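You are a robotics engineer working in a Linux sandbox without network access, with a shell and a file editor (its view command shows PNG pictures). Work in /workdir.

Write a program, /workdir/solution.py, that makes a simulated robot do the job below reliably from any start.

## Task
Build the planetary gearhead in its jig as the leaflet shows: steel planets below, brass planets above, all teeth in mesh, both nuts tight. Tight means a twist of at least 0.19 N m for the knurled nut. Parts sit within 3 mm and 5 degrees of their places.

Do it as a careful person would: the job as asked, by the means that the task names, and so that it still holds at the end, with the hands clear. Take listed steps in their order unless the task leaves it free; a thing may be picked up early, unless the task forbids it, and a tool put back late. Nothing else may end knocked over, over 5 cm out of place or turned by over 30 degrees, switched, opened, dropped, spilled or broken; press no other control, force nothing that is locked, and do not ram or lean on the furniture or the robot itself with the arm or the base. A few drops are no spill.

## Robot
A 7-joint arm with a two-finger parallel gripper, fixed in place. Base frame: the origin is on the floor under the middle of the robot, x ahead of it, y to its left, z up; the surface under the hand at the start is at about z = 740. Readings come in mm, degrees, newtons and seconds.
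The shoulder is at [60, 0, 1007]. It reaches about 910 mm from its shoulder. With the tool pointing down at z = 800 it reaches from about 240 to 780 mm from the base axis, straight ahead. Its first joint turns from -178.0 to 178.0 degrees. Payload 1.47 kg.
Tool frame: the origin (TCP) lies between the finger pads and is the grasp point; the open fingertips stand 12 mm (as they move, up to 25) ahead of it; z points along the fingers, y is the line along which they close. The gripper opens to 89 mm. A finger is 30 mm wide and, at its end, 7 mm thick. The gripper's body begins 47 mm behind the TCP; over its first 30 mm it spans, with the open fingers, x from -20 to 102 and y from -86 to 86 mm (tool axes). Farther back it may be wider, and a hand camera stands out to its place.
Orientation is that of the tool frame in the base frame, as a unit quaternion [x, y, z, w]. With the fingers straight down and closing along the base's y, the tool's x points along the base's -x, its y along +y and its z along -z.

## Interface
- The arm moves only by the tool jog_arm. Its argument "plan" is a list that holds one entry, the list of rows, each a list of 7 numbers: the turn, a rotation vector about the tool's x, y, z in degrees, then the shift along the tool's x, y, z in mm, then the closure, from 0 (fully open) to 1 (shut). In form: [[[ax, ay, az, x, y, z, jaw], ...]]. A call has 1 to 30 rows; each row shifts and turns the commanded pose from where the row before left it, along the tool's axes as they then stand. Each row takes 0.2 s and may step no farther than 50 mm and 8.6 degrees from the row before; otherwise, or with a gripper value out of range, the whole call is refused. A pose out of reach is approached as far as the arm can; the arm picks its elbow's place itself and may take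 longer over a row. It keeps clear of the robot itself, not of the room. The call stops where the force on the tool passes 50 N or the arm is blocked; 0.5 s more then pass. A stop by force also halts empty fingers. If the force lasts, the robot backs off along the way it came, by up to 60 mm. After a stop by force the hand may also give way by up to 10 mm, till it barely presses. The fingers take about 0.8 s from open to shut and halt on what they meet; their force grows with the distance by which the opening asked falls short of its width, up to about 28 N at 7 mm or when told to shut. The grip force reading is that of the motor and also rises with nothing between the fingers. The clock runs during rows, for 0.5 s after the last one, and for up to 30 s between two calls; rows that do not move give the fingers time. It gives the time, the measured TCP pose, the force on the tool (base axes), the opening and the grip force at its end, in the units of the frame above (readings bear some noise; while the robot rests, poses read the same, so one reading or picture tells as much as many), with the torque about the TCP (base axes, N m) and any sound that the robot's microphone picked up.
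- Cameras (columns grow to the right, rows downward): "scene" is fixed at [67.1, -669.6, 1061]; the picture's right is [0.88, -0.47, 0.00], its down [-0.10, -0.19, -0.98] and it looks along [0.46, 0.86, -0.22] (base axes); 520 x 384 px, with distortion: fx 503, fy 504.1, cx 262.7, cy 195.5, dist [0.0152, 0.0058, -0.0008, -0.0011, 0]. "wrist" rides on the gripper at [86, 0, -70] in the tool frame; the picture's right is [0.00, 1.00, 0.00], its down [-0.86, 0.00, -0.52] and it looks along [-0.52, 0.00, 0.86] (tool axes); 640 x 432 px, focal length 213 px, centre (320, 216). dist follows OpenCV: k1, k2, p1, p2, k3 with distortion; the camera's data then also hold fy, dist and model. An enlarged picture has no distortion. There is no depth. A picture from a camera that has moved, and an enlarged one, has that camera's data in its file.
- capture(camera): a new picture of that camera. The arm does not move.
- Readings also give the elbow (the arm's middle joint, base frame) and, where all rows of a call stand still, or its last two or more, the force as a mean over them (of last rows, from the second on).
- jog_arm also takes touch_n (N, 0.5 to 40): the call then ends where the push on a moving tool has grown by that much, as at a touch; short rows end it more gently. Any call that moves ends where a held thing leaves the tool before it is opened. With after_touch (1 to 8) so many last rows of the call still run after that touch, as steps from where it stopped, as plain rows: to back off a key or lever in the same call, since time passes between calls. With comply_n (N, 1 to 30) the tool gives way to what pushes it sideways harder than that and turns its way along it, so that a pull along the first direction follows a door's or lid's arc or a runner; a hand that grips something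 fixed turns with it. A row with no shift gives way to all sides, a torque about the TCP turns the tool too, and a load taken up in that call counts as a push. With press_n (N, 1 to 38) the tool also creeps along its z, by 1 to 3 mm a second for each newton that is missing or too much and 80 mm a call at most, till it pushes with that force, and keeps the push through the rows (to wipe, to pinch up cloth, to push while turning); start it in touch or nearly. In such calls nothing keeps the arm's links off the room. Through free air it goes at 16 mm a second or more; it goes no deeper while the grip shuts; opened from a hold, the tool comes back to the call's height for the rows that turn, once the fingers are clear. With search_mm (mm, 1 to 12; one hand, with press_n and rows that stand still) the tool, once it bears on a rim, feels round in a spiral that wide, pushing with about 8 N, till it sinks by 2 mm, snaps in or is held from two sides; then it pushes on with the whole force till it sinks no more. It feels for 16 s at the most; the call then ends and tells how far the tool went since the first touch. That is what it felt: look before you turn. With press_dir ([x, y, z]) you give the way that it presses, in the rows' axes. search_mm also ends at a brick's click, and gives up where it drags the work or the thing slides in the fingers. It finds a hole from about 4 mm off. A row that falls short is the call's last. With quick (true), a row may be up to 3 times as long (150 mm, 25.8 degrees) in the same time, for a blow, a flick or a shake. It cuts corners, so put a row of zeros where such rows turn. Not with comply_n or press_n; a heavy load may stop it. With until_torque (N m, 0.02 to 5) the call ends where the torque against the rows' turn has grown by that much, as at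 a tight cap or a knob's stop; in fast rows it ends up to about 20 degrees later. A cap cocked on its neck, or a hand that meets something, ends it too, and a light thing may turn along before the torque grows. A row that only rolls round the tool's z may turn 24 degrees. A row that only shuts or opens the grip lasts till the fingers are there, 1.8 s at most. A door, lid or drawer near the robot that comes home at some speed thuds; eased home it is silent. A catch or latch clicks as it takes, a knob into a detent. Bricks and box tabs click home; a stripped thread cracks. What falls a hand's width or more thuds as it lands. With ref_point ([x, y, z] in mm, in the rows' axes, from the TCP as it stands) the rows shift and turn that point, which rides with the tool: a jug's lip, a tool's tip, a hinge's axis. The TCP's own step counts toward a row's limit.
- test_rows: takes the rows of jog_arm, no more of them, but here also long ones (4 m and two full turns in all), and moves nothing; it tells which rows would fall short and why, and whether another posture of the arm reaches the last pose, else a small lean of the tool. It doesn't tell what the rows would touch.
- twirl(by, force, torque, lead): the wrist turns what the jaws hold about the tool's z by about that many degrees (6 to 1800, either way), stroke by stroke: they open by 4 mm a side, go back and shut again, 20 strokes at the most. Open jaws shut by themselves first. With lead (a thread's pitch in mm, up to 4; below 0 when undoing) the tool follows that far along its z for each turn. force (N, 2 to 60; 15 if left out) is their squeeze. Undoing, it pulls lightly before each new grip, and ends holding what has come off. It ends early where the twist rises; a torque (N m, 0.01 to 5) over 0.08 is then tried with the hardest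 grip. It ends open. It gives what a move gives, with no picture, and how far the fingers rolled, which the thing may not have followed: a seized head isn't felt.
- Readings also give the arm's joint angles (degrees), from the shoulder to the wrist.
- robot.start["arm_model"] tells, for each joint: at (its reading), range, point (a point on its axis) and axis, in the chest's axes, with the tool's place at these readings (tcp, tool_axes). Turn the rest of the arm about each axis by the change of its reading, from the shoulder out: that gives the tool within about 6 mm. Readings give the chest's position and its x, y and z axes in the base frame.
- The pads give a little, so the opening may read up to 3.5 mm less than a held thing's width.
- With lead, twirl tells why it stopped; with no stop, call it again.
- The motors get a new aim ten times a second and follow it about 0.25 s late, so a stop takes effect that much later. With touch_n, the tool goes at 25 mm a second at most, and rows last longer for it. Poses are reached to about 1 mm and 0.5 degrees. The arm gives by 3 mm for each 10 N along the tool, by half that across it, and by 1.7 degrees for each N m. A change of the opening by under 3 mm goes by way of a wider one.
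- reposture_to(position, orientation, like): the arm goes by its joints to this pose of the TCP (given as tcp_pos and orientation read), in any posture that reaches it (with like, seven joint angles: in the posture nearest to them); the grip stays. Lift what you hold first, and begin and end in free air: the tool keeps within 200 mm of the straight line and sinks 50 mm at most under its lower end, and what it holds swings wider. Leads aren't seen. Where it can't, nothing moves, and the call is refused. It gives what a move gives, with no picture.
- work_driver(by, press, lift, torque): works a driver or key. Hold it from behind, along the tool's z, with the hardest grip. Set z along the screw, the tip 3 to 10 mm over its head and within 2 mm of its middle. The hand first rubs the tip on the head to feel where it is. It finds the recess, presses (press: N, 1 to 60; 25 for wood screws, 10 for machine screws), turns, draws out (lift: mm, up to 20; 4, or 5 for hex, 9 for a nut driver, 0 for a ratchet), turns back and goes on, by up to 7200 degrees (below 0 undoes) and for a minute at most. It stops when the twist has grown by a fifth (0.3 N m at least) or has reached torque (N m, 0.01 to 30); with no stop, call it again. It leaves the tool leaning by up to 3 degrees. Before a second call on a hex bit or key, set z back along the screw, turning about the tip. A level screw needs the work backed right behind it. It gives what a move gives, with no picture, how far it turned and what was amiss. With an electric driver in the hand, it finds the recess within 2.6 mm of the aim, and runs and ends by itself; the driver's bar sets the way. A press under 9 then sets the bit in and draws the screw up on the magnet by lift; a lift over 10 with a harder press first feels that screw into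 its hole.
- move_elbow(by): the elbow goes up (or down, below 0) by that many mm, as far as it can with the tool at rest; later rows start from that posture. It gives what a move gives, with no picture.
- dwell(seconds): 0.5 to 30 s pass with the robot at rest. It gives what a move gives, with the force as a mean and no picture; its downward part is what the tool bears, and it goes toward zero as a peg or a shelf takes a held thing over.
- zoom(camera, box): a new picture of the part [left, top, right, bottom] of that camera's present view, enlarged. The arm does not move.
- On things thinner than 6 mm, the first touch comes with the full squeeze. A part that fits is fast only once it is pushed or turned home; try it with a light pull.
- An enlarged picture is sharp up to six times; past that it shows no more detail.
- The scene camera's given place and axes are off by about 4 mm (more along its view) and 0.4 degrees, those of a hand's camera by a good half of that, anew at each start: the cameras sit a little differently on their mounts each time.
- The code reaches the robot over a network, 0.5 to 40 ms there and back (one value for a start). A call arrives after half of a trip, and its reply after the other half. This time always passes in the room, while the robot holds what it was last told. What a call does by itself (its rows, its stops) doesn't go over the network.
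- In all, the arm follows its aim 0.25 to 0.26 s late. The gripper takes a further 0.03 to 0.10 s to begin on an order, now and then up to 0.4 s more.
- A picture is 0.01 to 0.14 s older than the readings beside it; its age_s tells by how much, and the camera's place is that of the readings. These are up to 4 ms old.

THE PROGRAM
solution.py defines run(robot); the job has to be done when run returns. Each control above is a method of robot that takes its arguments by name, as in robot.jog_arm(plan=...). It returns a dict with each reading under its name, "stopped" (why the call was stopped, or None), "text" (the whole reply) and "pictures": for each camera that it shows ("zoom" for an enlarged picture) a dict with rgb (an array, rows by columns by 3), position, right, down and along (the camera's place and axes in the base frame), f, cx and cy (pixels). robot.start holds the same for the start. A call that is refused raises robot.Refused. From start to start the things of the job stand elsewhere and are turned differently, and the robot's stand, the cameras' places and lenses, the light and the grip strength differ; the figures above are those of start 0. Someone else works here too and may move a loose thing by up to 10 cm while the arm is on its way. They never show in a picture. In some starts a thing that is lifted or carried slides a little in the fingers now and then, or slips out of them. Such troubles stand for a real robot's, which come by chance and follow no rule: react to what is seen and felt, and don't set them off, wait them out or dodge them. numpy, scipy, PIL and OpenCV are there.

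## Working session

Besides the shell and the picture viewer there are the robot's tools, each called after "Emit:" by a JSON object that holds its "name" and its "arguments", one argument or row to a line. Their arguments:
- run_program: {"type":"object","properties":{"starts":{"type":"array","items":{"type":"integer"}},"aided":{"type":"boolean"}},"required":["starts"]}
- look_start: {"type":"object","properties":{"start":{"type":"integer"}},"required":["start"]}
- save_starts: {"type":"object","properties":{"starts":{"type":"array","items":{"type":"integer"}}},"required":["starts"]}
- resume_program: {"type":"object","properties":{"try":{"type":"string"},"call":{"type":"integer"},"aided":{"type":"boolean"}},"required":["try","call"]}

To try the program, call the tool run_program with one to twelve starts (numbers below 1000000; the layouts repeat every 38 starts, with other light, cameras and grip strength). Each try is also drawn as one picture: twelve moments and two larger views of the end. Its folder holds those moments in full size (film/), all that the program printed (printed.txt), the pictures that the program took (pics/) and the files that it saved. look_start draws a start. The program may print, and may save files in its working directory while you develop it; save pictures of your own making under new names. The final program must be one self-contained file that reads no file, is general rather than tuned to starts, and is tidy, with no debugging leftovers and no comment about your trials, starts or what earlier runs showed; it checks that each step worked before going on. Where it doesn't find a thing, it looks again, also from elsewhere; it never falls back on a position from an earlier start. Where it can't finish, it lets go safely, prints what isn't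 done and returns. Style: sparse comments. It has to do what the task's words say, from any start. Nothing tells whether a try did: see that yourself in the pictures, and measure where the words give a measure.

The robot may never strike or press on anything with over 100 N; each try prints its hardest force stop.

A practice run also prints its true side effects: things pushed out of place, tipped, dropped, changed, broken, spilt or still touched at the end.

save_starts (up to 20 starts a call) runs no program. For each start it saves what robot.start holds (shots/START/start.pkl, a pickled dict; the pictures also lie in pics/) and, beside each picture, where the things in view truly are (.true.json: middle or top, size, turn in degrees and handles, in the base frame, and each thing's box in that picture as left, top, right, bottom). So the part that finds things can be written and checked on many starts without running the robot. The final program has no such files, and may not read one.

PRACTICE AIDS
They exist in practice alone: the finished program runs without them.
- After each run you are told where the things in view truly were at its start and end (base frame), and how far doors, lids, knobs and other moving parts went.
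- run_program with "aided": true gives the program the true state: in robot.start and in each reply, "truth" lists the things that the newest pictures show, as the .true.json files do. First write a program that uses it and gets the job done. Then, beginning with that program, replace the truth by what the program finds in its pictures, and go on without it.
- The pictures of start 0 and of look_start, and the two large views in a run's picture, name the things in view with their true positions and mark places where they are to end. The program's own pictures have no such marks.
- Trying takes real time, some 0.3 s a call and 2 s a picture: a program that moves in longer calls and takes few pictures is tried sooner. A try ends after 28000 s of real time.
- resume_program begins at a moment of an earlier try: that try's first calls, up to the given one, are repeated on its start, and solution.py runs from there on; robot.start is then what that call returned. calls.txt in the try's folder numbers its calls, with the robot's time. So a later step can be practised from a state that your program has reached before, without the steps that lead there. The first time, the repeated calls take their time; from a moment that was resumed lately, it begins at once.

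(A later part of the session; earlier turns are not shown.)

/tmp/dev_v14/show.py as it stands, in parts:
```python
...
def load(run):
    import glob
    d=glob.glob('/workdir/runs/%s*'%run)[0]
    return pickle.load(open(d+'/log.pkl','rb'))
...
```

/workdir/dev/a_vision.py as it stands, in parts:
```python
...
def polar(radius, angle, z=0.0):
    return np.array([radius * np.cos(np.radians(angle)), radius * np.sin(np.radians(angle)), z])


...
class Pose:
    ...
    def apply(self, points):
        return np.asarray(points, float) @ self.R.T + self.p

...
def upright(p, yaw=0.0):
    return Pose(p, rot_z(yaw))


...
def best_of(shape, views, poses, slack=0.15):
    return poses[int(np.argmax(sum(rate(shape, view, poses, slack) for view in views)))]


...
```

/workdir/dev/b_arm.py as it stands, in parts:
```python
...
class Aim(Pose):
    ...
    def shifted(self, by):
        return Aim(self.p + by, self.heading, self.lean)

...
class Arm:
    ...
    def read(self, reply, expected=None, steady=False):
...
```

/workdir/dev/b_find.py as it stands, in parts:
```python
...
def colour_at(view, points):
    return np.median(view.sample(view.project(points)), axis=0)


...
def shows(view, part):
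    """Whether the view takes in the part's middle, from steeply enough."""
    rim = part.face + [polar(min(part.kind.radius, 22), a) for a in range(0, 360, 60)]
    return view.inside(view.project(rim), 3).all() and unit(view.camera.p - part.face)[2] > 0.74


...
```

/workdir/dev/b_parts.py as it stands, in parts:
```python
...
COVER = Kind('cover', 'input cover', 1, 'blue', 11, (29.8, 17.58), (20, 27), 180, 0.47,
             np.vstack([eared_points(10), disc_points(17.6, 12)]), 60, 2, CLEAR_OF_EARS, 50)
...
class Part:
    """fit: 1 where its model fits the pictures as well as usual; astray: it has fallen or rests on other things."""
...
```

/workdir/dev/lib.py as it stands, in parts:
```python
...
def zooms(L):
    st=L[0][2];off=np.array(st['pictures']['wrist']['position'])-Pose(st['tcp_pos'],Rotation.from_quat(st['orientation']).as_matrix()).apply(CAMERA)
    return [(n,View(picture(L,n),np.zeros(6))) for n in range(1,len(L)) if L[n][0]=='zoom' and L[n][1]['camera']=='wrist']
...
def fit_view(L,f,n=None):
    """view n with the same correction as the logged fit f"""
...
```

```bash
cd /workdir; cat dev/a_vision.py; cat dev/z_log.py; cat dev/t6.py; cat dev/d18.py
```

```text
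"""Builds the two-stage planetary gearhead in its jig, in the leaflet's order."""
import functools
import itertools

import cv2
import numpy as np
from scipy.optimize import least_squares
from scipy.spatial import cKDTree
from scipy.spatial.transform import Rotation

UP = np.array([0.0, 0.0, 1.0])
BENCH_Z = 740.0


# ---------------------------------------------------------------- geometry

def unit(v):
    return v / np.linalg.norm(v, axis=-1, keepdims=True)


def wrap(angle, period=360.0):
    return (angle + period / 2) % period - period / 2


def rot(vector):
    return Rotation.from_rotvec(vector, degrees=True).as_matrix()


def rotvec(matrix):
    return Rotation.from_matrix(matrix).as_rotvec(degrees=True)


def rot_z(angle):
    return rot([0, 0, angle])


def polar(radius, angle, z=0.0):
    return np.array([radius * np.cos(np.radians(angle)), radius * np.sin(np.radians(angle)), z])


def lean_of(axis):
    """Rotation vector of the shortest turn from straight up to the axis."""
    side = np.cross(UP, axis)
    size = np.linalg.norm(side)
    return side / max(size, 1e-9) * np.degrees(np.arctan2(size, axis[2]))


class Pose:
    def __init__(self, p, R=None):
        self.p = np.array(p, float)
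        self.R = np.eye(3) if R is None else np.array(R, float)

    def __mul__(self, other):
        return Pose(self.p + self.R @ other.p, self.R @ other.R)

    def inverse(self):
        return Pose(-self.R.T @ self.p, self.R.T)

    def apply(self, points):
        return np.asarray(points, float) @ self.R.T + self.p

    def shifted(self, by):
        return Pose(self.p + by, self.R)

    @property
    def yaw(self):
        R = rot(lean_of(self.R[:, 2])).T @ self.R
        return float(np.degrees(np.arctan2(R[1, 0], R[0, 0])))

    @property
    def tilt(self):
        return float(np.linalg.norm(lean_of(self.R[:, 2])))


def upright(p, yaw=0.0):
    return Pose(p, rot_z(yaw))


# ---------------------------------------------------------------- edge models

class Shape:
    """Edges of a part, in mm from the middle of its foot: steps, bright ridges and shaft outlines."""

    def __init__(self):
        self.points, self.tangents = np.zeros((0, 3)), np.zeros((0, 3))
        self.ridge = np.zeros(0, bool)
        self.shafts, self.solids = [], []

    def add(self, points, tangents, ridge=False):
        self.points = np.vstack([self.points, points])
        self.tangents = np.vstack([self.tangents, np.broadcast_to(tangents, points.shape)])
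        self.ridge = np.r_[self.ridge, np.full(len(points), ridge)]
        return self

    def arc(self, radius, z, count, at=(0, 0), start=0.0, end=360.0):
        a = np.radians(start + (np.arange(count) + 0.5) * (end - start) / count)
        points = np.c_[at[0] + radius * np.cos(a), at[1] + radius * np.sin(a), np.full(count, z)]
        return self.add(points, np.c_[-np.sin(a), np.cos(a), 0 * a])

    def line(self, a, b, count, ridge=False):
        a, b = np.array(a, float), np.array(b, float)
        return self.add(a + np.outer((np.arange(count) + 0.5) / count, b - a), unit(b - a), ridge)

    def teeth(self, number, first, inner, outer, z, count):
        for angle in first + np.arange(number) * 360 / number:
            self.line(polar(inner, angle, z), polar(outer, angle, z), count, ridge=True)
        return self

    def shaft(self, radius, low, high, count, at=(0, 0)):
        self.shafts.append((np.array([at[0], at[1], 0.0]), radius, np.linspace(low, high, count)))
        return self

    def solid(self, radius, low, high, at=(0, 0)):
        self.solids.append((np.array(at[:2], float), radius - 0.3, np.array([[low + 0.3], [high - 0.3]])))
        return self

    def frame(self, x0, x1, y0, y1, z):
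        for x in (x0, x1):
            self.line((x, y0 + 5, z), (x, y1 - 5, z), 16)
        for y in (y0, y1):
            self.line((x0 + 5, y, z), (x1 - 5, y, z), 32)
        return self

    def ear(self, z, side):
        self.line((47.9 * side, -5, z), (47.9 * side, 5, z), 6)
        for y in (7.9, -7.9):
            self.line((31 * side, y, z), (45 * side, y, z), 12)
        return self

    def eared(self, z):
        for side in (1, -1):
            self.arc(29.8, z, 36, start=90 * side - 72, end=90 * side + 72).ear(z, side)
        return self

    def seen_from(self, eye):
        points, tangents, ridge = [self.points], [self.tangents], [self.ridge]
        for centre, radius, heights in self.shafts:
            across = (eye - centre) * [1, 1, 0]
            if np.linalg.norm(across) < 0.25 * abs(eye[2] - heights[-1]):
                continue
            side = np.cross(UP, unit(across)) * radius
            for s in (1, -1):
                points.append(centre + s * side + np.outer(heights, UP))
                tangents.append(np.tile(UP, (len(heights), 1)))
                ridge.append(np.zeros(len(heights), bool))
        points = np.vstack(points)
        ray, seen = eye - points, np.ones(len(points), bool)
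        for centre, radius, ends in self.solids:
            enter, leave = np.sort((ends - points[:, 2]) / (ray[:, 2] + 1e-9), axis=0).clip(0, 1)
            off = points[:, :2] - centre
            t = np.clip(-(off * ray[:, :2]).sum(1) / ((ray[:, :2] ** 2).sum(1) + 1e-9), enter, leave)
            seen &= (leave <= enter) | (np.linalg.norm(off + t[:, None] * ray[:, :2], axis=1) > radius)
        return points[seen], np.vstack(tangents)[seen], np.concatenate(ridge)[seen]


PIN_RADIUS = 16.9
STUD = 40.0
JIG_TOP = 40.0


def planet_shape(shape, foot=0.0, at=(0, 0)):
    return shape.arc(6.58, foot + 12, 36, at).arc(3.43, foot + 12, 24, at)


def carrier_shape(top, loaded=()):
    """loaded: the numbers of the pins that bear a planet."""
    shape = Shape().solid(21.4, top - 8, top - 0.77)
    for angle in range(0, 360, 15):
        for radius, z in ((21.1, top), (21.6, top - 0.77), (21.6, top - 7.6)):
            shape.line(polar(radius, angle, z), polar(radius, angle + 15, z), 1 if loaded else 2)
    for i in range(3):
        at = polar(PIN_RADIUS, 120 * i)
        if i in loaded:
            planet_shape(shape, top, at).solid(9.0, top - 1, top + 12, at)
        else:
            shape.arc(1.6, top + 11.45, 16, at).arc(2.5, top + 10.55, 16, at).arc(2.5, top, 16, at)
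            shape.shaft(2.5, top + 2, top + 9, 6, at).solid(2.5, top - 1, top + 10.5, at)
    return shape


def make_shapes():
    planet = planet_shape(Shape()).teeth(12, 0, 7.2, 9.4, 11.8, 4)
    housing = Shape().eared(27.8).arc(12.85, 28, 36).arc(11.3, 28, 24).arc(7.9, 28, 24)
    ring = Shape().eared(21.2).arc(27.3, 21.4, 60).teeth(36, 5, 24.2, 26.2, 21.0, 2)
    cover = Shape().eared(9.9).arc(17.58, 12.1, 60)
    for s in (1, -1):
        housing.shaft(2.5, 35, 75, 10, (STUD * s, 0))
        ring.arc(3.6, 21.4, 16, (STUD * s, 0))
        cover.arc(3.6, 10, 16, (STUD * s, 0))
    shaft = Shape().arc(4.1, 33.1, 24).arc(4.7, 33.1, 24).arc(5.95, 14, 60).solid(5.95, 0, 31.6)
    sun = Shape().arc(4.7, 33.1, 24).arc(5.95, 31.6, 24).arc(5.95, 14, 24).shaft(5.95, 17, 29, 8)
    sun.teeth(12, 0, 7.2, 9.4, 13.8, 4).solid(5.95, 0, 31.6)
    jig = Shape().arc(18.75, JIG_TOP, 48).frame(-73.5, 73.5, -46.7, 46.7, 10)
    for s in (1, -1):
        for v in (8.73, 14.92, -8.73, -14.92):
            jig.line((34.5 * s, v, JIG_TOP + 4), (45.5 * s, v, JIG_TOP + 4), 8)
    stand = Shape().arc(10.5, 24, 30).arc(6.6, 24, 20, (-80.5, 0)).frame(-108, 32, -26, 42, 23.5)
    return {'jig': jig, 'stand': stand, 'housing': housing, 'output': carrier_shape(52.2), 'middle': carrier_shape(20.4), 'steel': planet,
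            'brass': planet, 'ring': ring, 'sun': sun, 'shaft': shaft,
            'gear': Shape().arc(7.8, 12, 36).arc(8.2, 5, 36).solid(6.3, 0, 33).solid(8.0, 0, 12), 'cover': cover,
            'nut': Shape().arc(12.05, 20, 60).arc(3.35, 20, 24)}


SHAPES = make_shapes()


# ---------------------------------------------------------------- pictures

class View:
    def __init__(self, picture, mount):
        self.rgb = np.asarray(picture['rgb'])
        self.f, self.centre = float(picture['f']), np.array([picture['cx'], picture['cy']], float)
        u, _, v = np.linalg.svd(np.array([picture['right'], picture['down'], picture['along']], float).T)
        self.told = Pose(picture['position'], u @ v)
        self.size = np.array(self.rgb.shape[1::-1], float)
        self.smooth = cv2.GaussianBlur(self.rgb.astype(np.float32), (0, 0), 0.8)
        self.tool = None
        self.correct(mount)

    def correct(self, mount):
        self.camera = self.told * Pose(mount[:3], rot(mount[3:]))

    def depth(self, points):
        return (points - self.camera.p) @ self.camera.R[:, 2]

    def project(self, points):
        d = (points - self.camera.p) @ self.camera.R
        return self.centre + self.f * d[..., :2] / np.maximum(d[..., 2:], 1e-3)

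    def on_plane(self, pixels, z):
        pixels = np.asarray(pixels, float)
        rays = np.concatenate([(pixels - self.centre) / self.f, np.ones(pixels.shape[:-1] + (1,))], -1)
        rays = rays @ self.camera.R.T
        return self.camera.p + rays * (z - self.camera.p[2]) / np.minimum(rays[..., 2:], -1e-3)

    def inside(self, pixels, margin=1.0):
        return np.all((pixels >= margin) & (pixels <= self.size - 1 - margin), axis=-1)

    def sample(self, pixels, image=None):
        grid = pixels.reshape(-1, pixels.shape[-2], 2).astype(np.float32)
        image = self.smooth if image is None else image
        out = cv2.remap(image, grid, None, cv2.INTER_LINEAR, borderMode=cv2.BORDER_REPLICATE)
        return out.reshape(pixels.shape[:-1] + image.shape[2:])

    def response(self, points, tangents, ridge, offsets):
        """Edge strength (0 to 1) at offsets (mm) across model edges; also their pixels, normals and px per mm."""
        pixels = self.project(points)
        along = unit(self.project(points + 0.1 * tangents) - pixels + 1e-9)
        normal = np.stack([along[..., 1], -along[..., 0]], -1)
        scale = self.f / np.maximum(self.depth(points), 1.0)
        at = pixels[..., None, :] + normal[..., None, :] * (scale[..., None] * offsets)[..., None]
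        reach = np.where(ridge, np.maximum(0.45 * scale, 1.5), 1.0)
        step = (normal * reach[..., None])[..., None, :]
        left, middle, right = self.sample(at - step), self.sample(at), self.sample(at + step)
        line = np.maximum((middle - np.maximum(left, right)).sum(-1), 0) / 1.7
        strength = np.where(ridge[..., None], line, np.linalg.norm(right - left, axis=-1))
        return strength / (strength + 12.0) * self.inside(at, 3), pixels, normal, scale


def match(shape, view, pose, reach):
    """Model points that have an edge within reach (mm), with that edge's pixel, normal and weight."""
    points, tangents, ridge = shape.seen_from(pose.inverse().apply(view.camera.p))
    offsets = np.linspace(-reach, reach, 2 * int(np.clip(reach / 0.06, 6, 30)) + 1)
    g, pixels, normal, scale = view.response(pose.apply(points), tangents @ pose.R.T, ridge, offsets)
    peak = (g[:, 1:-1] >= g[:, :-2]) & (g[:, 1:-1] > g[:, 2:])
    rated = g[:, 1:-1] * peak * (1 - 0.5 * (offsets[1:-1] / reach) ** 2)
    k, i = rated.argmax(1) + 1, np.arange(len(points))
    a, b, c = g[i, k - 1], g[i, k], g[i, k + 1]
    shift = offsets[k] + (offsets[1] - offsets[0]) * np.clip(0.5 * (a - c) / (a - 2 * b + c - 1e-9), -1, 1)
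    weight = b * (rated.max(1) > 0.15)
    return points, pixels + normal * (shift * scale)[:, None], normal, weight, shift


STANDING = (50, 50, 0.01, 0.01, 0.01, 50)
FREE = (50, 50, 50, 50, 50, 50)


def refine(shape, views, pose, sigma=STANDING, reaches=(1.2, 0.8, 0.5, 0.35, 0.35), axes=np.eye(3)):
    """Fits the pose to the edges. sigma: how far it may shift (mm) and turn (degrees) along and about axes."""
    first = pose
    pivot = shape.points.mean(0) * UP
    prior = 0.15 / (np.array(sigma, float) * np.r_[1, 1, 1, np.full(3, np.pi / 180)])
    for reach in reaches:
        found = [match(shape, view, pose, reach) for view in views]
        for _ in range(3):
            middle = pose.apply(pivot)
            gone = np.r_[axes.T @ (middle - first.apply(pivot)), axes.T @ np.radians(rotvec(pose.R @ first.R.T))]
            rows, errors = [np.diag(prior)], [-prior * gone]
            for view, (points, pixels, normal, weight, _) in zip(views, found):
                world = pose.apply(points)
                now = view.project(world)
                slope = np.c_[normal, -((now - view.centre) * normal).sum(1) / view.f] @ view.camera.R.T
                error = ((pixels - now) * normal).sum(1) * view.depth(world) / view.f
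                w = np.sqrt(weight / (1 + (error / (0.35 * reach)) ** 2))
                rows.append(np.c_[slope @ axes, np.cross(world - middle, slope) @ axes] * w[:, None])
                errors.append(error * w)
            step = np.linalg.lstsq(np.vstack(rows), np.concatenate(errors), rcond=None)[0]
            R = rot(np.degrees(axes @ step[3:])) @ pose.R
            pose = Pose(middle + axes @ step[:3] - R @ pivot, R)
    return pose, support(shape, views, pose)


def support(shape, views, pose):
    """Mean strength of the edges that lie on the model."""
    parts = []
    for view in views:
        _, _, _, weight, shift = match(shape, view, pose, 0.6)
        parts.append(weight * np.exp(-(shift / 0.3) ** 2))
    return float(np.concatenate(parts).mean())


def rate(shape, view, poses, slack=0.0):
    """Mean edge strength on the model for each of some poses that lie close together."""
    points, tangents, ridge = shape.seen_from(poses[len(poses) // 2].inverse().apply(view.camera.p))
    R, p = np.array([q.R for q in poses]), np.array([q.p for q in poses])
    offsets = np.array([-slack, 0, slack]) if slack else np.zeros(1)
    out = []
    for i in range(0, len(poses), 60):
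        turn = R[i:i + 60].transpose(0, 2, 1)
        g = view.response(points @ turn + p[i:i + 60, None], tangents @ turn, ridge[None], offsets)[0]
        out.append(g.max(-1).mean(-1))
    return np.concatenate(out)


def best_of(shape, views, poses, slack=0.15):
    return poses[int(np.argmax(sum(rate(shape, view, poses, slack) for view in views)))]


def spread(span, step):
    return np.arange(-span, span + step / 2, step)


def turned(pose, span, step):
    return [pose * upright([0, 0, 0], a) for a in spread(span, step)]


def shifted(poses, span, step, axes=np.eye(3)[:, :2]):
    return [pose.shifted(axes @ [a, b]) for pose in poses for a in spread(span, step) for b in spread(span, step)]


# ---------------------------------------------------------------- the jig and the camera's mount

LOCATORS = [np.array([[s * u, t * v, JIG_TOP + z] for u in (34.15, 45.95)
                      for v, z in ((8.73, 0.4), (14.92, 0.4), (14.92, 6), (10.1, 6), (8.73, 3.8))])
            for s in (1, -1) for t in (1, -1)]


def yellowness(rgb):
    rgb = rgb.astype(np.float32)
    return (rgb[..., 0] + rgb[..., 1]) / 2 - rgb[..., 2]


def outside(corners, pixels):
    """Signed distance of pixels from the convex outline of the corners."""
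    hull = corners[cv2.convexHull(corners.astype(np.float32), returnPoints=False)[:, 0]]
    side = unit(np.roll(hull, -1, 0) - hull)
    normal = np.c_[side[:, 1], -side[:, 0]]
    normal *= np.sign(((hull - hull.mean(0)) * normal).sum(1))[:, None]
    return ((pixels[:, None] - hull) * normal).sum(-1).max(1)


def locator_outlines(view, jig):
    yellow = yellowness(view.rgb)
    out = []
    for corners in LOCATORS:
        pixels = view.project(jig.apply(corners))
        size = np.ptp(pixels, axis=0).max()
        if not view.inside(pixels, 0.4 * size).all():
            continue
        low = np.maximum(pixels.min(0) - 0.6 * size, 0).astype(int)
        high = (pixels.max(0) + 0.6 * size).astype(int)
        patch = cv2.resize(yellow[low[1]:high[1], low[0]:high[0]], None, fx=4, fy=4, interpolation=cv2.INTER_CUBIC)
        level = np.percentile(patch, 97)
        area = cv2.contourArea(cv2.convexHull(pixels.astype(np.float32)))
        mask = (patch > 0.35 * level).astype(np.uint8)
        for contour in cv2.findContours(mask, cv2.RETR_EXTERNAL, cv2.CHAIN_APPROX_NONE)[0]:
            if level > 25 and 0.85 < cv2.contourArea(contour) / 16 / area < 1.15:
                edge = (contour[::max(1, len(contour) // 40), 0] + 0.5) / 4 - 0.5 + low
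                if np.linalg.norm(edge.mean(0) - pixels.mean(0)) < 0.55 * size:
                    out.append((corners, edge))
    return out


def calibrate(views, jig, mount):
    """The jig's pose and the error of the camera's mount, from the locators seen from all sides."""
    x = np.r_[jig.p, jig.yaw, mount]
    sigma = np.r_[1e3, 1e3, 3.0, 1e3, 2.0, 2.0, 2.0, 0.3, 0.3, 0.3]
    usual = np.r_[jig.p[:2], BENCH_Z, jig.yaw, np.zeros(6)]

    def errors(x, outlines):
        pose, out = upright(x[:3], x[3]), [(x - usual) / sigma * 0.3]
        for view, seen in zip(views, outlines):
            view.correct(x[4:])
            scale = view.depth(pose.apply(UP * JIG_TOP)) / view.f
            out += [outside(view.project(pose.apply(corners)), edge) * scale for corners, edge in seen]
        return np.concatenate(out)

    for _ in range(2):
        errors(x, [[] for _ in views])
        outlines = [locator_outlines(view, upright(x[:3], x[3])) for view in views]
        fit = least_squares(errors, x, args=(outlines,), loss='soft_l1', f_scale=0.3)
        x = fit.x
    return upright(x[:3], x[3]), x[4:], sum(map(len, outlines)), float(np.median(np.abs(fit.fun)))




# ---- development logging
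import pickle as _pk, time as _time, os as _os
np.set_printoptions(precision=2, suppress=True, linewidth=220)
_LOG = []
_FITS = []


class _Rec:
    def __init__(self, robot, replay=None, upto=0):
        self._r, self.Refused = robot, robot.Refused
        self._replay, self._upto, self._n = replay, upto, 0
        self.start = replay[0][2] if replay else robot.start
        _LOG.append(('start', {}, self.start))

    def __getattr__(self, name):
        def call(**k):
            self._n += 1
            if self._n <= self._upto:
                n, _, out = self._replay[self._n]
                assert n == name, ('replay differs', self._n, n, name)
                if isinstance(out, str):
                    _LOG.append((name, k, out))
                    raise self.Refused(out)
                out = dict(out)
                out['pictures'] = {c: dict(p, rgb=cv2.imdecode(p['rgb'], 1)) for c, p in out['pictures'].items()}
            else:
                try:
                    out = getattr(self._r, name)(**k)
                except self.Refused as e:
                    _LOG.append((name, k, str(e)))
                    raise
            keep = dict(out)
            keep['pictures'] = {c: dict(p, rgb=cv2.imencode('.png', np.asarray(p['rgb']))[1]) for c, p in out.get('pictures', {}).items()}
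            _LOG.append((name, k, keep))
            return out
        return call


def note(*a):
    print('[%d]' % (len(_LOG) - 1), *[round(float(x), 2) if isinstance(x, (float, np.floating)) else x for x in a])


def keep_fit(tag, kind, view, pose):
    _FITS.append((tag, kind, len(_LOG) - 1, view.camera.p, view.camera.R, pose.p, pose.R))


_run = run


def run(robot):
    replay = _pk.load(open(REPLAY[0], 'rb'))[0] if REPLAY else None
    t = _time.time()
    try:
        _run(_Rec(robot, replay, REPLAY[1] if REPLAY else 0))
    finally:
        _pk.dump((_LOG, _FITS), open('log.pkl', 'wb'))
        print('real', round(_time.time() - t), 's, cpu', round(_time.process_time()))
NAMES = {'output housing': HOUSING, 'output carrier': OUTPUT, 'middle carrier': MIDDLE, 'sun gear': SUN,
         'steel planet gear': STEEL, 'brass planet gear': BRASS, 'toothed ring': RING, 'input cover': COVER, 'knurled nut': NUT}
_Job = Job


class Job(_Job):
    def find_jig(self):
        super().find_jig()
        here = [p.pose.p[:2] for p in self.loose if p.kind is HOUSING][0]
        key = min(DROPS, key=lambda k: apart(np.array(k), here))
        self.drops = dict(DROPS[key]) if apart(np.array(key), here) < 8 else {}
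        self.rng = np.random.default_rng(int(self.jig.p[0]))
        note('DROPS', {k.name: v for k, v in self.drops.items()})

    def truth(self, kind, tag):
        seen = self.robot.capture(camera='scene')['truth']
        note('TRUTH', tag, kind.name, [(t['centre'], t['tilt']) for t in seen if NAMES.get(t['name']) is kind])

    def set_down(self):
        kind = self.part.kind
        super().set_down()
        self.truth(kind, 'set down')

    def insert(self, target, rise):
        arm, kind = self.arm, self.part.kind
        mode = self.drops[kind].pop(0) if self.drops.get(kind) else None
        if mode:
            if mode == 'jig':
                aim = self.tool_for(target.shifted(polar(self.rng.uniform(10, 55), self.rng.uniform(0, 360))))
                aim = aim.at_height(self.safe_height(aim))
            else:
                site = self.free_spots(self.part)[0]
                aim = Aim.pitched(site, azimuth(site) + 90 * np.sign(arm.aim.heading - azimuth(site)), mode)
                aim = aim.at_height(self.safe_height(aim) + 35)
            self.travel(aim)
            arm.set_gap(arm.gap + 15)
            arm.run(arm.still(3))
            arm.set_gap(0)
            self.truth(kind, 'dropped')
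            self.check_grip()
        super().insert(target, rise)


J = 'jig'
DROPS = {(729, 372): {STEEL: [J, 0, J], SUN: [J], BRASS: [0, 0, J]}, (732, 298): {BRASS: [J, 0, J], NUT: [J, 0, J]},
         (591, 447): {STEEL: [0, 0, J], NUT: [J], COVER: [J]}, (650, 202): {OUTPUT: [J], MIDDLE: [J], SUN: [J]}}
```

```bash
cd /workdir; cat dev/lib.py dev/show.py dev/calls.py dev/test_any.py; ls runs; cat /tmp/k.py; grep -n "cover" runs/018_start8/printed.txt | head -80
```

```text
import json,time
exec(open('/workdir/dev/show.py').read().split("if __name__")[0])
for f in ('b_arm','b_parts','b_find'): exec(open('/workdir/dev/%s.py'%f).read())
np.set_printoptions(precision=2,suppress=True,linewidth=220)
NAMES = {'output housing': ('housing', 0), 'output carrier': ('output', 90), 'middle carrier': ('middle', 90), 'sun gear': ('sun', 15),
         'steel planet gear': ('steel', 0), 'brass planet gear': ('brass', 0), 'toothed ring': ('ring', 0), 'input cover': ('cover', 0), 'knurled nut': ('nut', 0)}
def truth(L,n=0): return [(NAMES[t['name']][0],np.array(t['centre'][:2]),t['yaw']+NAMES[t['name']][1]) for t in L[n][2]['truth'] if t['name'] in NAMES]
def zooms(L):
    st=L[0][2];off=np.array(st['pictures']['wrist']['position'])-Pose(st['tcp_pos'],Rotation.from_quat(st['orientation']).as_matrix()).apply(CAMERA)
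    return [(n,View(picture(L,n),np.zeros(6))) for n in range(1,len(L)) if L[n][0]=='zoom' and L[n][1]['camera']=='wrist']
def loadrun(name): return pickle.load(open('/workdir/runs/%s/log.pkl'%name,'rb'))

KINDS={k.name:k for k in PARTS+(JIG,STAND)}
def tcp_at(L,n):
    while isinstance(L[n][2],str) or 'tcp_pos' not in L[n][2]: n-=1
    o=L[n][2];return Pose(o['tcp_pos'],Rotation.from_quat(o['orientation']).as_matrix())
def fit_view(L,f,n=None):
    """view n with the same correction as the logged fit f"""
    v0=View(picture(L,f[2]),np.zeros(6));true=Pose(f[3],f[4])
    if n is None: v0.camera=true;return v0
    v=View(picture(L,n),np.zeros(6))
    st=L[0][2];off=np.array(st['pictures']['wrist']['position'])-tcp_at(L,0).apply(CAMERA)
    m=v0.told.shifted(-off).inverse()*true
    v.camera=v.told.shifted(-off)*m
    return v
def prev_zoom(L,n):
    n-=1
    while L[n][0]!='zoom': n-=1
    return n
# usage: show.py run_dir [cols scale] [tags or call numbers...]  -> /tmp/a.png with overlays
import sys,pickle
exec(open('/workdir/dev/a_vision.py').read())
def load(run):
    import glob
    d=glob.glob('/workdir/runs/%s*'%run)[0]
    return pickle.load(open(d+'/log.pkl','rb'))
def picture(L,n):
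    p=list(L[n][2]['pictures'].values())[-1];return dict(p,rgb=cv2.imdecode(p['rgb'],1) if n else p['rgb'])
def overlay(im,v,kind,pose,col=(255,0,0)):
    P,_,_=SHAPES[kind].seen_from(pose.inverse().apply(v.camera.p))
    for q in v.project(pose.apply(P)): cv2.circle(im,tuple(int(x) for x in np.round(q*16)),10,col,-1,cv2.LINE_AA,4)
def montage(ims,cols,sc,out='/tmp/a.png'):
    h=max(i.shape[0] for i in ims);w=max(i.shape[1] for i in ims)
    o=np.zeros((h*((len(ims)+cols-1)//cols),w*cols,3),'u1')
    for k,i in enumerate(ims): o[k//cols*h:k//cols*h+i.shape[0],k%cols*w:k%cols*w+i.shape[1]]=i
    cv2.imwrite(out,cv2.resize(o,None,fx=sc,fy=sc,interpolation=cv2.INTER_AREA if sc<1 else cv2.INTER_CUBIC)[...,::-1])
bright=lambda im:(255*(im/255)**.7).astype('u1')
if __name__=='__main__':
    L,F=load(sys.argv[1]);cols,sc=int(sys.argv[2]),float(sys.argv[3]);sel=sys.argv[4:]
    ns=[n for n in range(1,len(L)) if not isinstance(L[n][2],str) and L[n][2]['pictures']]
    def want(n):
        for s in sel:
            if s[0].isdigit():
                a=[int(x) for x in s.split('-')]
                if a[0]<=n<=a[-1]: return True
            elif any(f[2]==n and s in f[0]+' '+f[1] for f in F): return True
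        return not sel
    ims=[]
    for n in filter(want,ns):
        p=picture(L,n);im=bright(p['rgb']);v=View(p,np.zeros(6));t=str(n)
        for f in F:
            if f[2]==n:
                v.camera=Pose(f[3],f[4]);overlay(im,v,f[1],Pose(f[5],f[6]));t+=' '+f[0]+' '+f[1]
        if im.shape[1]==640 and p['f']>220: im=im[:,80:560].copy()
        cv2.putText(im,t[:40],(4,18),0,.6,(255,255,0),2);ims.append(im)
    print(len(ims));montage(ims,cols,sc)
import sys
exec(open('/workdir/dev/show.py').read().split("if __name__")[0])
np.set_printoptions(precision=2,suppress=True,linewidth=220)
L,F=load(sys.argv[1])
for n in range(int(sys.argv[2]),min(len(L),int(sys.argv[3])+1)):
    name,k,o=L[n]
    if isinstance(o,str): print(n,name,'REFUSED',o);continue
    if name=='zoom' or name=='capture': print(n,name);continue
    R=Rotation.from_quat(o['orientation']).as_matrix()
    s=''
    if name=='jog_arm':
        rows=np.array(k['plan'][0]);s='%d rows d=%s r=%s jaw %.2f %s'%(len(rows),R@rows[:,3:6].sum(0),R@rows[:,:3].sum(0),rows[-1,6],{a:b for a,b in k.items() if a!='plan'})
    else: s=str(k)
    q=Pose([0,0,0],R@np.diag([1,-1,-1.]))
    print(n,name[:4],s,'->t%.1f'%o['t'],np.array(o['tcp_pos']),'h%.1f'%q.yaw,lean_of(q.R[:,2])[:2],'F',np.array(o['force']),'gap',o['finger_gap'],(o['stopped'] or '')[:50])
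exec(open('/workdir/dev/drops.py').read())
C=drop_cases();ims=[];rng=np.random.default_rng(0)
sel=[int(a) for a in sys.argv[1:]] or range(len(C))
OTH={'carrier stand':STAND}
def things_of(c):
    L,F=loadrun(c['run']) if things_of.r!=c['run'] else things_of.d
    things_of.r,things_of.d=c['run'],(L,F)
    jig=[f for f in F if f[0]=='sweep'][0];out=[Part(JIG,Pose(jig[5],jig[6]))]
    st=[f for f in F if f[0]=='stock' and f[1]=='stand']
    for t in c['truth']:
        p=np.array(t['centre'],float)+c['off']
        if t['name'] in NAMES and t['tilt']<3 and np.linalg.norm(p-c['centre'])>3:
            k=KINDS[NAMES[t['name']][0]];out.append(Part(k,upright(p-UP*t['size'][2]/2,t['yaw']+NAMES[t['name']][1])))
        if t['name']=='carrier stand':
            best=[Pose(upright(p-UP*12,t['yaw']+a).apply([38,-8,0]),rot_z(t['yaw']+a)) for a in (0,90,180,270)]
            out.append(Part(STAND,max(best,key=lambda q:sum(rate(STAND.shape,v,[q],1.0)[0] for v in c['views']))))
    return out
things_of.r=None
for i in sel:
    c=C[i];k=c['kind'];t=time.time();things=things_of(c);bench=things[0].pose.p[2]
    spot=c['centre']+np.r_[np.random.default_rng(i).uniform(-14,14,2),0];spot[2]=bench+12
    G=sorted(recognise_any_way(c["views"],k,26,Relief(things,spot,bench)),key=lambda p:-p.fit)+[Part(k,Pose(spot),0.)];p=G[0];other=max([0]+[g.fit for g in G if np.linalg.norm(g.middle-p.middle)>8])
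    print(i,k.name,'tilt %d/%.1f'%(c['tilt'],p.pose.tilt),p.pose.apply(UP*k.height/2)-c['centre'],'low %.1f'%(p.pose.apply(k.body.points)[:,2].min()-bench),'fit %.2f'%p.fit,'other %.2f'%other,'%.1fs'%(time.time()-t),flush=True)
    v=c['views'][0];im=bright(v.rgb);P=k.body.shape.seen_from(p.pose.inverse().apply(v.camera.p))[0]
    for q in v.project(p.pose.apply(P)): cv2.circle(im,tuple(int(x) for x in np.round(q*16)),8,(255,0,0),-1,cv2.LINE_AA,4)
    im=crop(v,c['centre'],max(k.radius,k.height/2)*1.3+4,256,im);cv2.putText(im,'%d'%i,(4,16),0,.55,(255,255,0),2);ims.append(im)
montage(ims,7,1,'/tmp/a%d.png'%(sel[0]%2))
001_start0
003_start0
004_start0
005_start0
006_start0
007_start0
008_start0
009_start0
010_start0
011_start0
012_start0
012_start1
012_start10
012_start11
012_start2
012_start3
012_start4
012_start5
012_start6
012_start7
012_start8
012_start9
013_start0
014_start0
014_start1
014_start6
014_start9
015_start3
015_start5
015_start6
015_start8
016_start0
016_start13
016_start6
016_start9
017_start16
017_start19
017_start3
017_start6
018_start10
018_start13
018_start5
018_start8
exec(open('/workdir/dev/lib.py').read())
L,F=loadrun('018_start10')
f=[f for f in F if f[0]=='stock'][-1]
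v0=View(picture(L,f[2]),np.zeros(6));m=v0.told.inverse()*Pose(f[3],f[4]);mount=np.r_[m.p,rotvec(m.R)]
views=[View(picture(L,n),mount) for n in (112,116,118,120)]
print([t for t in L[120][2]['truth'] if 'hous' in t['name']])
k=HOUSING;body=k.body;bench=740.29;spot=np.array([295.65,231.92,752])
R=Relief([Part(JIG,upright([589,51,bench],-90))],spot,bench)
P=rough_poses(views,k,30,R);out=[]
for pose in P:
    q=refine(body.lathe, views, pose, (9, 9, 4, 9, 9, 9), (3.0, 2.0, 1.2, 0.8))
    p=max(turned(q[0], k.period / 2, 3), key=lambda p: sum(rate(body.shape, v, [p], 0.3) for v in views))
    p,s=refine(body.shape, views, p, FREE, (1.2, 0.8, 0.5))
    c=np.mean([crispness(body.shape,v,p) for v in views])/.33;out.append((c,p))
    print(pose.apply(body.middle),lean_of(pose.R[:,2]),'->',q[0].apply(body.middle),lean_of(q[0].R[:,2]),'%.2f'%q[1],'%.2f'%c,p.apply(body.points)[:,2].min()-bench)
p=max(out,key=lambda o:o[0])[1];ims=[]
for v in views:
    im=bright(v.rgb)
    for q in v.project(p.apply(body.shape.seen_from(p.inverse().apply(v.camera.p))[0])): cv2.circle(im,tuple(int(x) for x in np.round(q*16)),12,(255,0,0),-1,cv2.LINE_AA,4)
    ims.append(im[:,80:560])
montage(ims,4,0.9)
5:[41] DROPS {'steel': [0, 0, 'jig'], 'nut': ['jig'], 'cover': ['jig']}
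167:[402] plan cover inf inf -36 0 0
168:[402] make room cover 0.04 18.31 [ 1.26 -3.8   0.  ] [ 0.24 -0.   17.34] (np.float64(3.999999999999999), np.float64(0.0), np.float64(23.32865892735872)) 60
169:[404] before cover [708.39 313.55 740.2 ] [-0.55  0.5  -0.  ] 0.03 fit 1.11
171:[409] hold cover [0.04 0.33 0.  ] 0.97
173:[416] TRUTH set down cover [([612.0, 283.0, 746.0], 0)]
175:[420] plan cover 0.29 0.02 0 0 0
176:[422] before cover [612.88 282.01 740.18] [-0.19  0.22 -0.  ] 0.17 fit 1.1
178:[426] hold cover [-0.15 -0.19  0.  ] 1.02
179:[432] TRUTH dropped cover [([643.0, 45.0, 746.0], 180)]
180:[433] TROUBLE Trouble('the input cover slipped out of the fingers') 
181:[438] inspect cover [ 1.46 -0.86 -3.45] yaw -0.01 tilt 1.19 fit 0.0
182:[442] inspect cover [ 2.25 -2.03 -1.85] yaw -0.2 tilt 1.01 fit 0.0
183:[446] stock 4 ['cover'] cov 0.71
186:[454] plan cover 0.79 0.51 24 0 180
187:[456] before cover [643.92  44.16 741.48] [-0.4   0.44  0.  ] 0.1 fit 0.82
189:[460] hold cover [-0.3  -0.05 -0.01] 0.77
190:[463] hand cover [-0.07  0.06 -0.01] [-0.22 -0.14  0.07] crisp 1.05 gap 60.4
192:[465] insert cover 21.34 [-0.29  0.35 21.34] [-0.1  1.  -2.3]  the force on the tool changed by
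196:[469] hand cover [-0.29 -0.02 -0.01] [-0.2  -0.2  -0.11] crisp 0.92 gap 60.4
197:[476] inspect cover [-0.57 -0.57  0.38] yaw 0.08 tilt 0.53 fit 0.67
```

```bash
cd /workdir; OMP_NUM_THREADS=1 timeout 200 python3 dev/show.py 018_start8 4 0.8 420-422 444-446 456 474-476
```

```text
7
```

View /tmp/a.png

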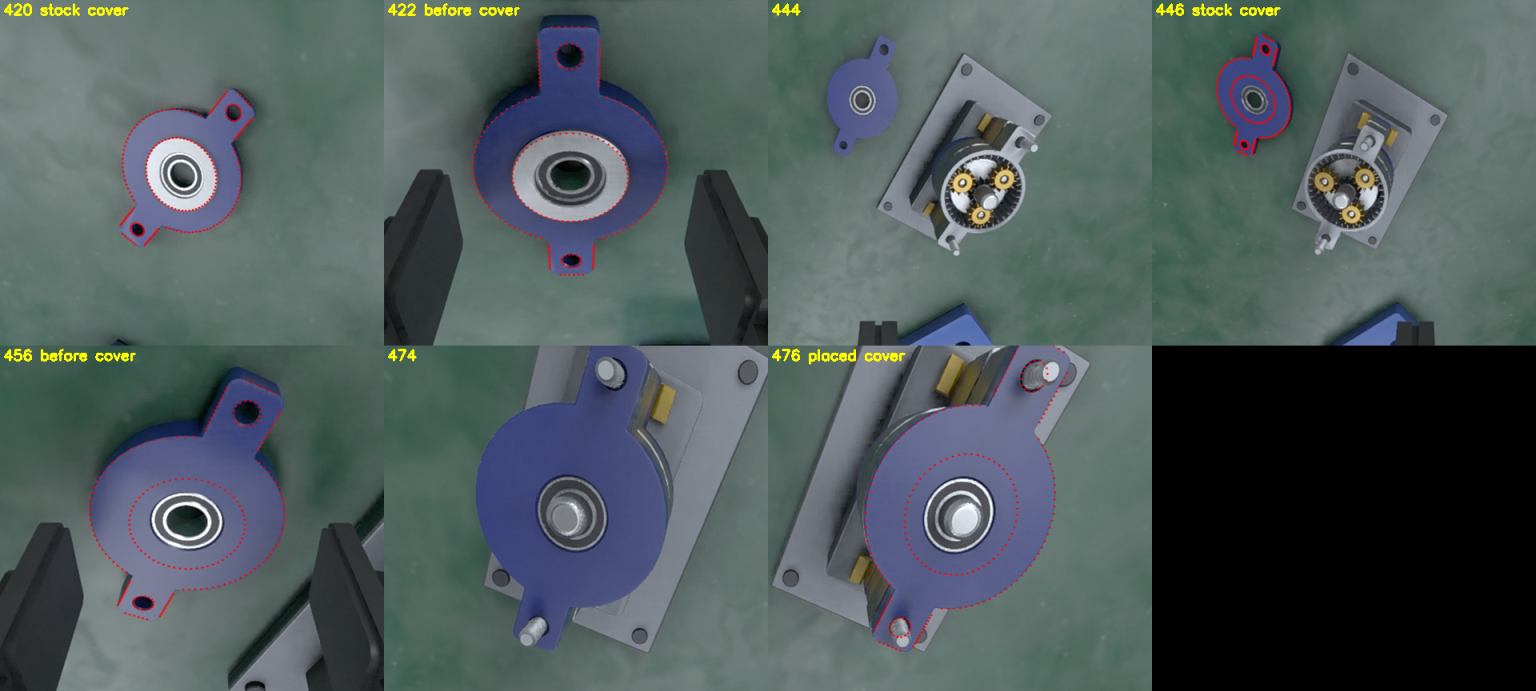

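```bash
cd /workdir; cat > /tmp/c1.py <<'E'
exec(open('/workdir/dev/lib.py').read())
import glob,os
for d in sorted(glob.glob('/workdir/runs/01[4578]_*')):
    L,F=pickle.load(open(d+'/log.pkl','rb'));o=[]
    for f in F:
        if f[1]=='cover' and f[0] in('stock','placed','before','scan'):
            v=fit_view(L,f);pose=Pose(f[5],f[6])
            if not shows(v,Part(COVER,pose)): continue
            hub,rim=(colour_at(v,pose.apply([polar(r,a,z) for a in range(5,360,20)])) for r,z in((14.5,12),(24,10)))
            o.append('%d%s:%.2f'%(f[2],f[0][0],(hub[0]+6)/(rim[0]+6)))
    print(os.path.basename(d),*o)
for d in sorted(glob.glob('/workdir/runs/012_*')):
    L,F=pickle.load(open(d+'/log.pkl','rb'));o=[]
    T=[t for n in range(len(L)) if not isinstance(L[n][2],str) for t in L[n][2].get('truth',[]) if t['name']=='input cover']
    pose=upright([*T[0]['centre'][:2],740],T[0]['yaw'])
    for n,v in zooms(L):
        if shows(v,Part(COVER,pose)):
            pose=best_of(COVER.shape,[v],shifted([pose],5,0.5),0.3)
            hub,rim=(colour_at(v,pose.apply([polar(r,a,z) for a in range(5,360,20)])) for r,z in((14.5,12),(24,10)))
            o.append('%.2f'%((hub[0]+6)/(rim[0]+6)))
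    print(os.path.basename(d),*o)
E
OMP_NUM_THREADS=1 timeout 500 python3 /tmp/c1.py
```

```text
014_start0 320s:2.80 322b:3.34 337p:3.54
014_start1
014_start6
014_start9 357s:2.65 359b:2.88 374p:3.64
015_start3
015_start5 351s:2.68 353b:1.04 360s:2.50 362b:4.01 389s:3.62 391b:3.80 413p:3.08
015_start6 371s:2.67 373b:3.67 386s:2.95 390s:2.85 392b:3.75 410p:3.51
015_start8 367s:2.93 369b:3.90 383s:2.97 385b:3.53 397s:2.60 401s:2.84 403b:3.58 421p:3.58
017_start16 451s:2.88 453b:2.85 468p:3.60
017_start19 184s:3.17 513s:2.79 515b:3.61 530s:2.85 532b:1.01 537s:3.34 539b:2.76 556p:2.81
017_start3 441s:2.95 443b:3.86 459p:2.94
017_start6 264s:2.53 314s:3.44 333s:3.43 383s:3.45
018_start10
018_start13 345s:3.00 397s:2.78 527s:2.84 529b:3.37 544s:3.39 548s:3.08 552s:3.64 554b:2.59 569p:3.58
018_start5 114s:2.55 401s:3.25 433s:3.57 463s:3.60 559s:3.08 680s:3.50 705s:3.21 732s:2.63 734b:3.39 748p:0.79 752p:5.87 806s:1.01 834s:0.94 862s:1.01 886s:1.03 915s:0.97 941s:0.95 969s:0.99 996s:2.29 998b:1.10 1018s:1.08 1045s:0.92 1074s:0.98 1102s:0.91 1127s:1.05 1154s:0.98 1184s:1.30 1186b:1.33 1201s:3.51 1205s:3.07 1207b:3.54 1229p:3.53
018_start8 402s:2.93 404b:3.55 420s:2.61 422b:3.61 438p:1.21 442p:4.23 446s:1.00 450s:1.02 454s:1.00 456b:1.23 476p:1.00
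012_start0 2.74 3.07
012_start1 3.47 3.51
012_start10 3.37
012_start11 3.59
012_start2 3.42 3.52
012_start3 3.49
012_start4 3.53
012_start5 3.22 3.21
012_start6 2.64 3.17
012_start7 3.64
012_start8 3.49
012_start9 3.17 3.54
```

```bash
cd /workdir; grep -n "TRUTH\|make room\|set down\|scan" runs/017_start*/printed.txt | grep -i "cover" | cut -c1-260 | head -60
```

```text
runs/017_start19/printed.txt:203:[513] make room cover 0.04 -23.89 [-1.62 -3.66  0.  ] [ 0.24 -0.   17.34] (np.float64(3.999999999999999), np.float64(0.0), np.float64(23.32865892735872)) 60
runs/017_start19/printed.txt:208:[526] TRUTH set down cover [([480.0, -23.0, 746.0], 0)]
```

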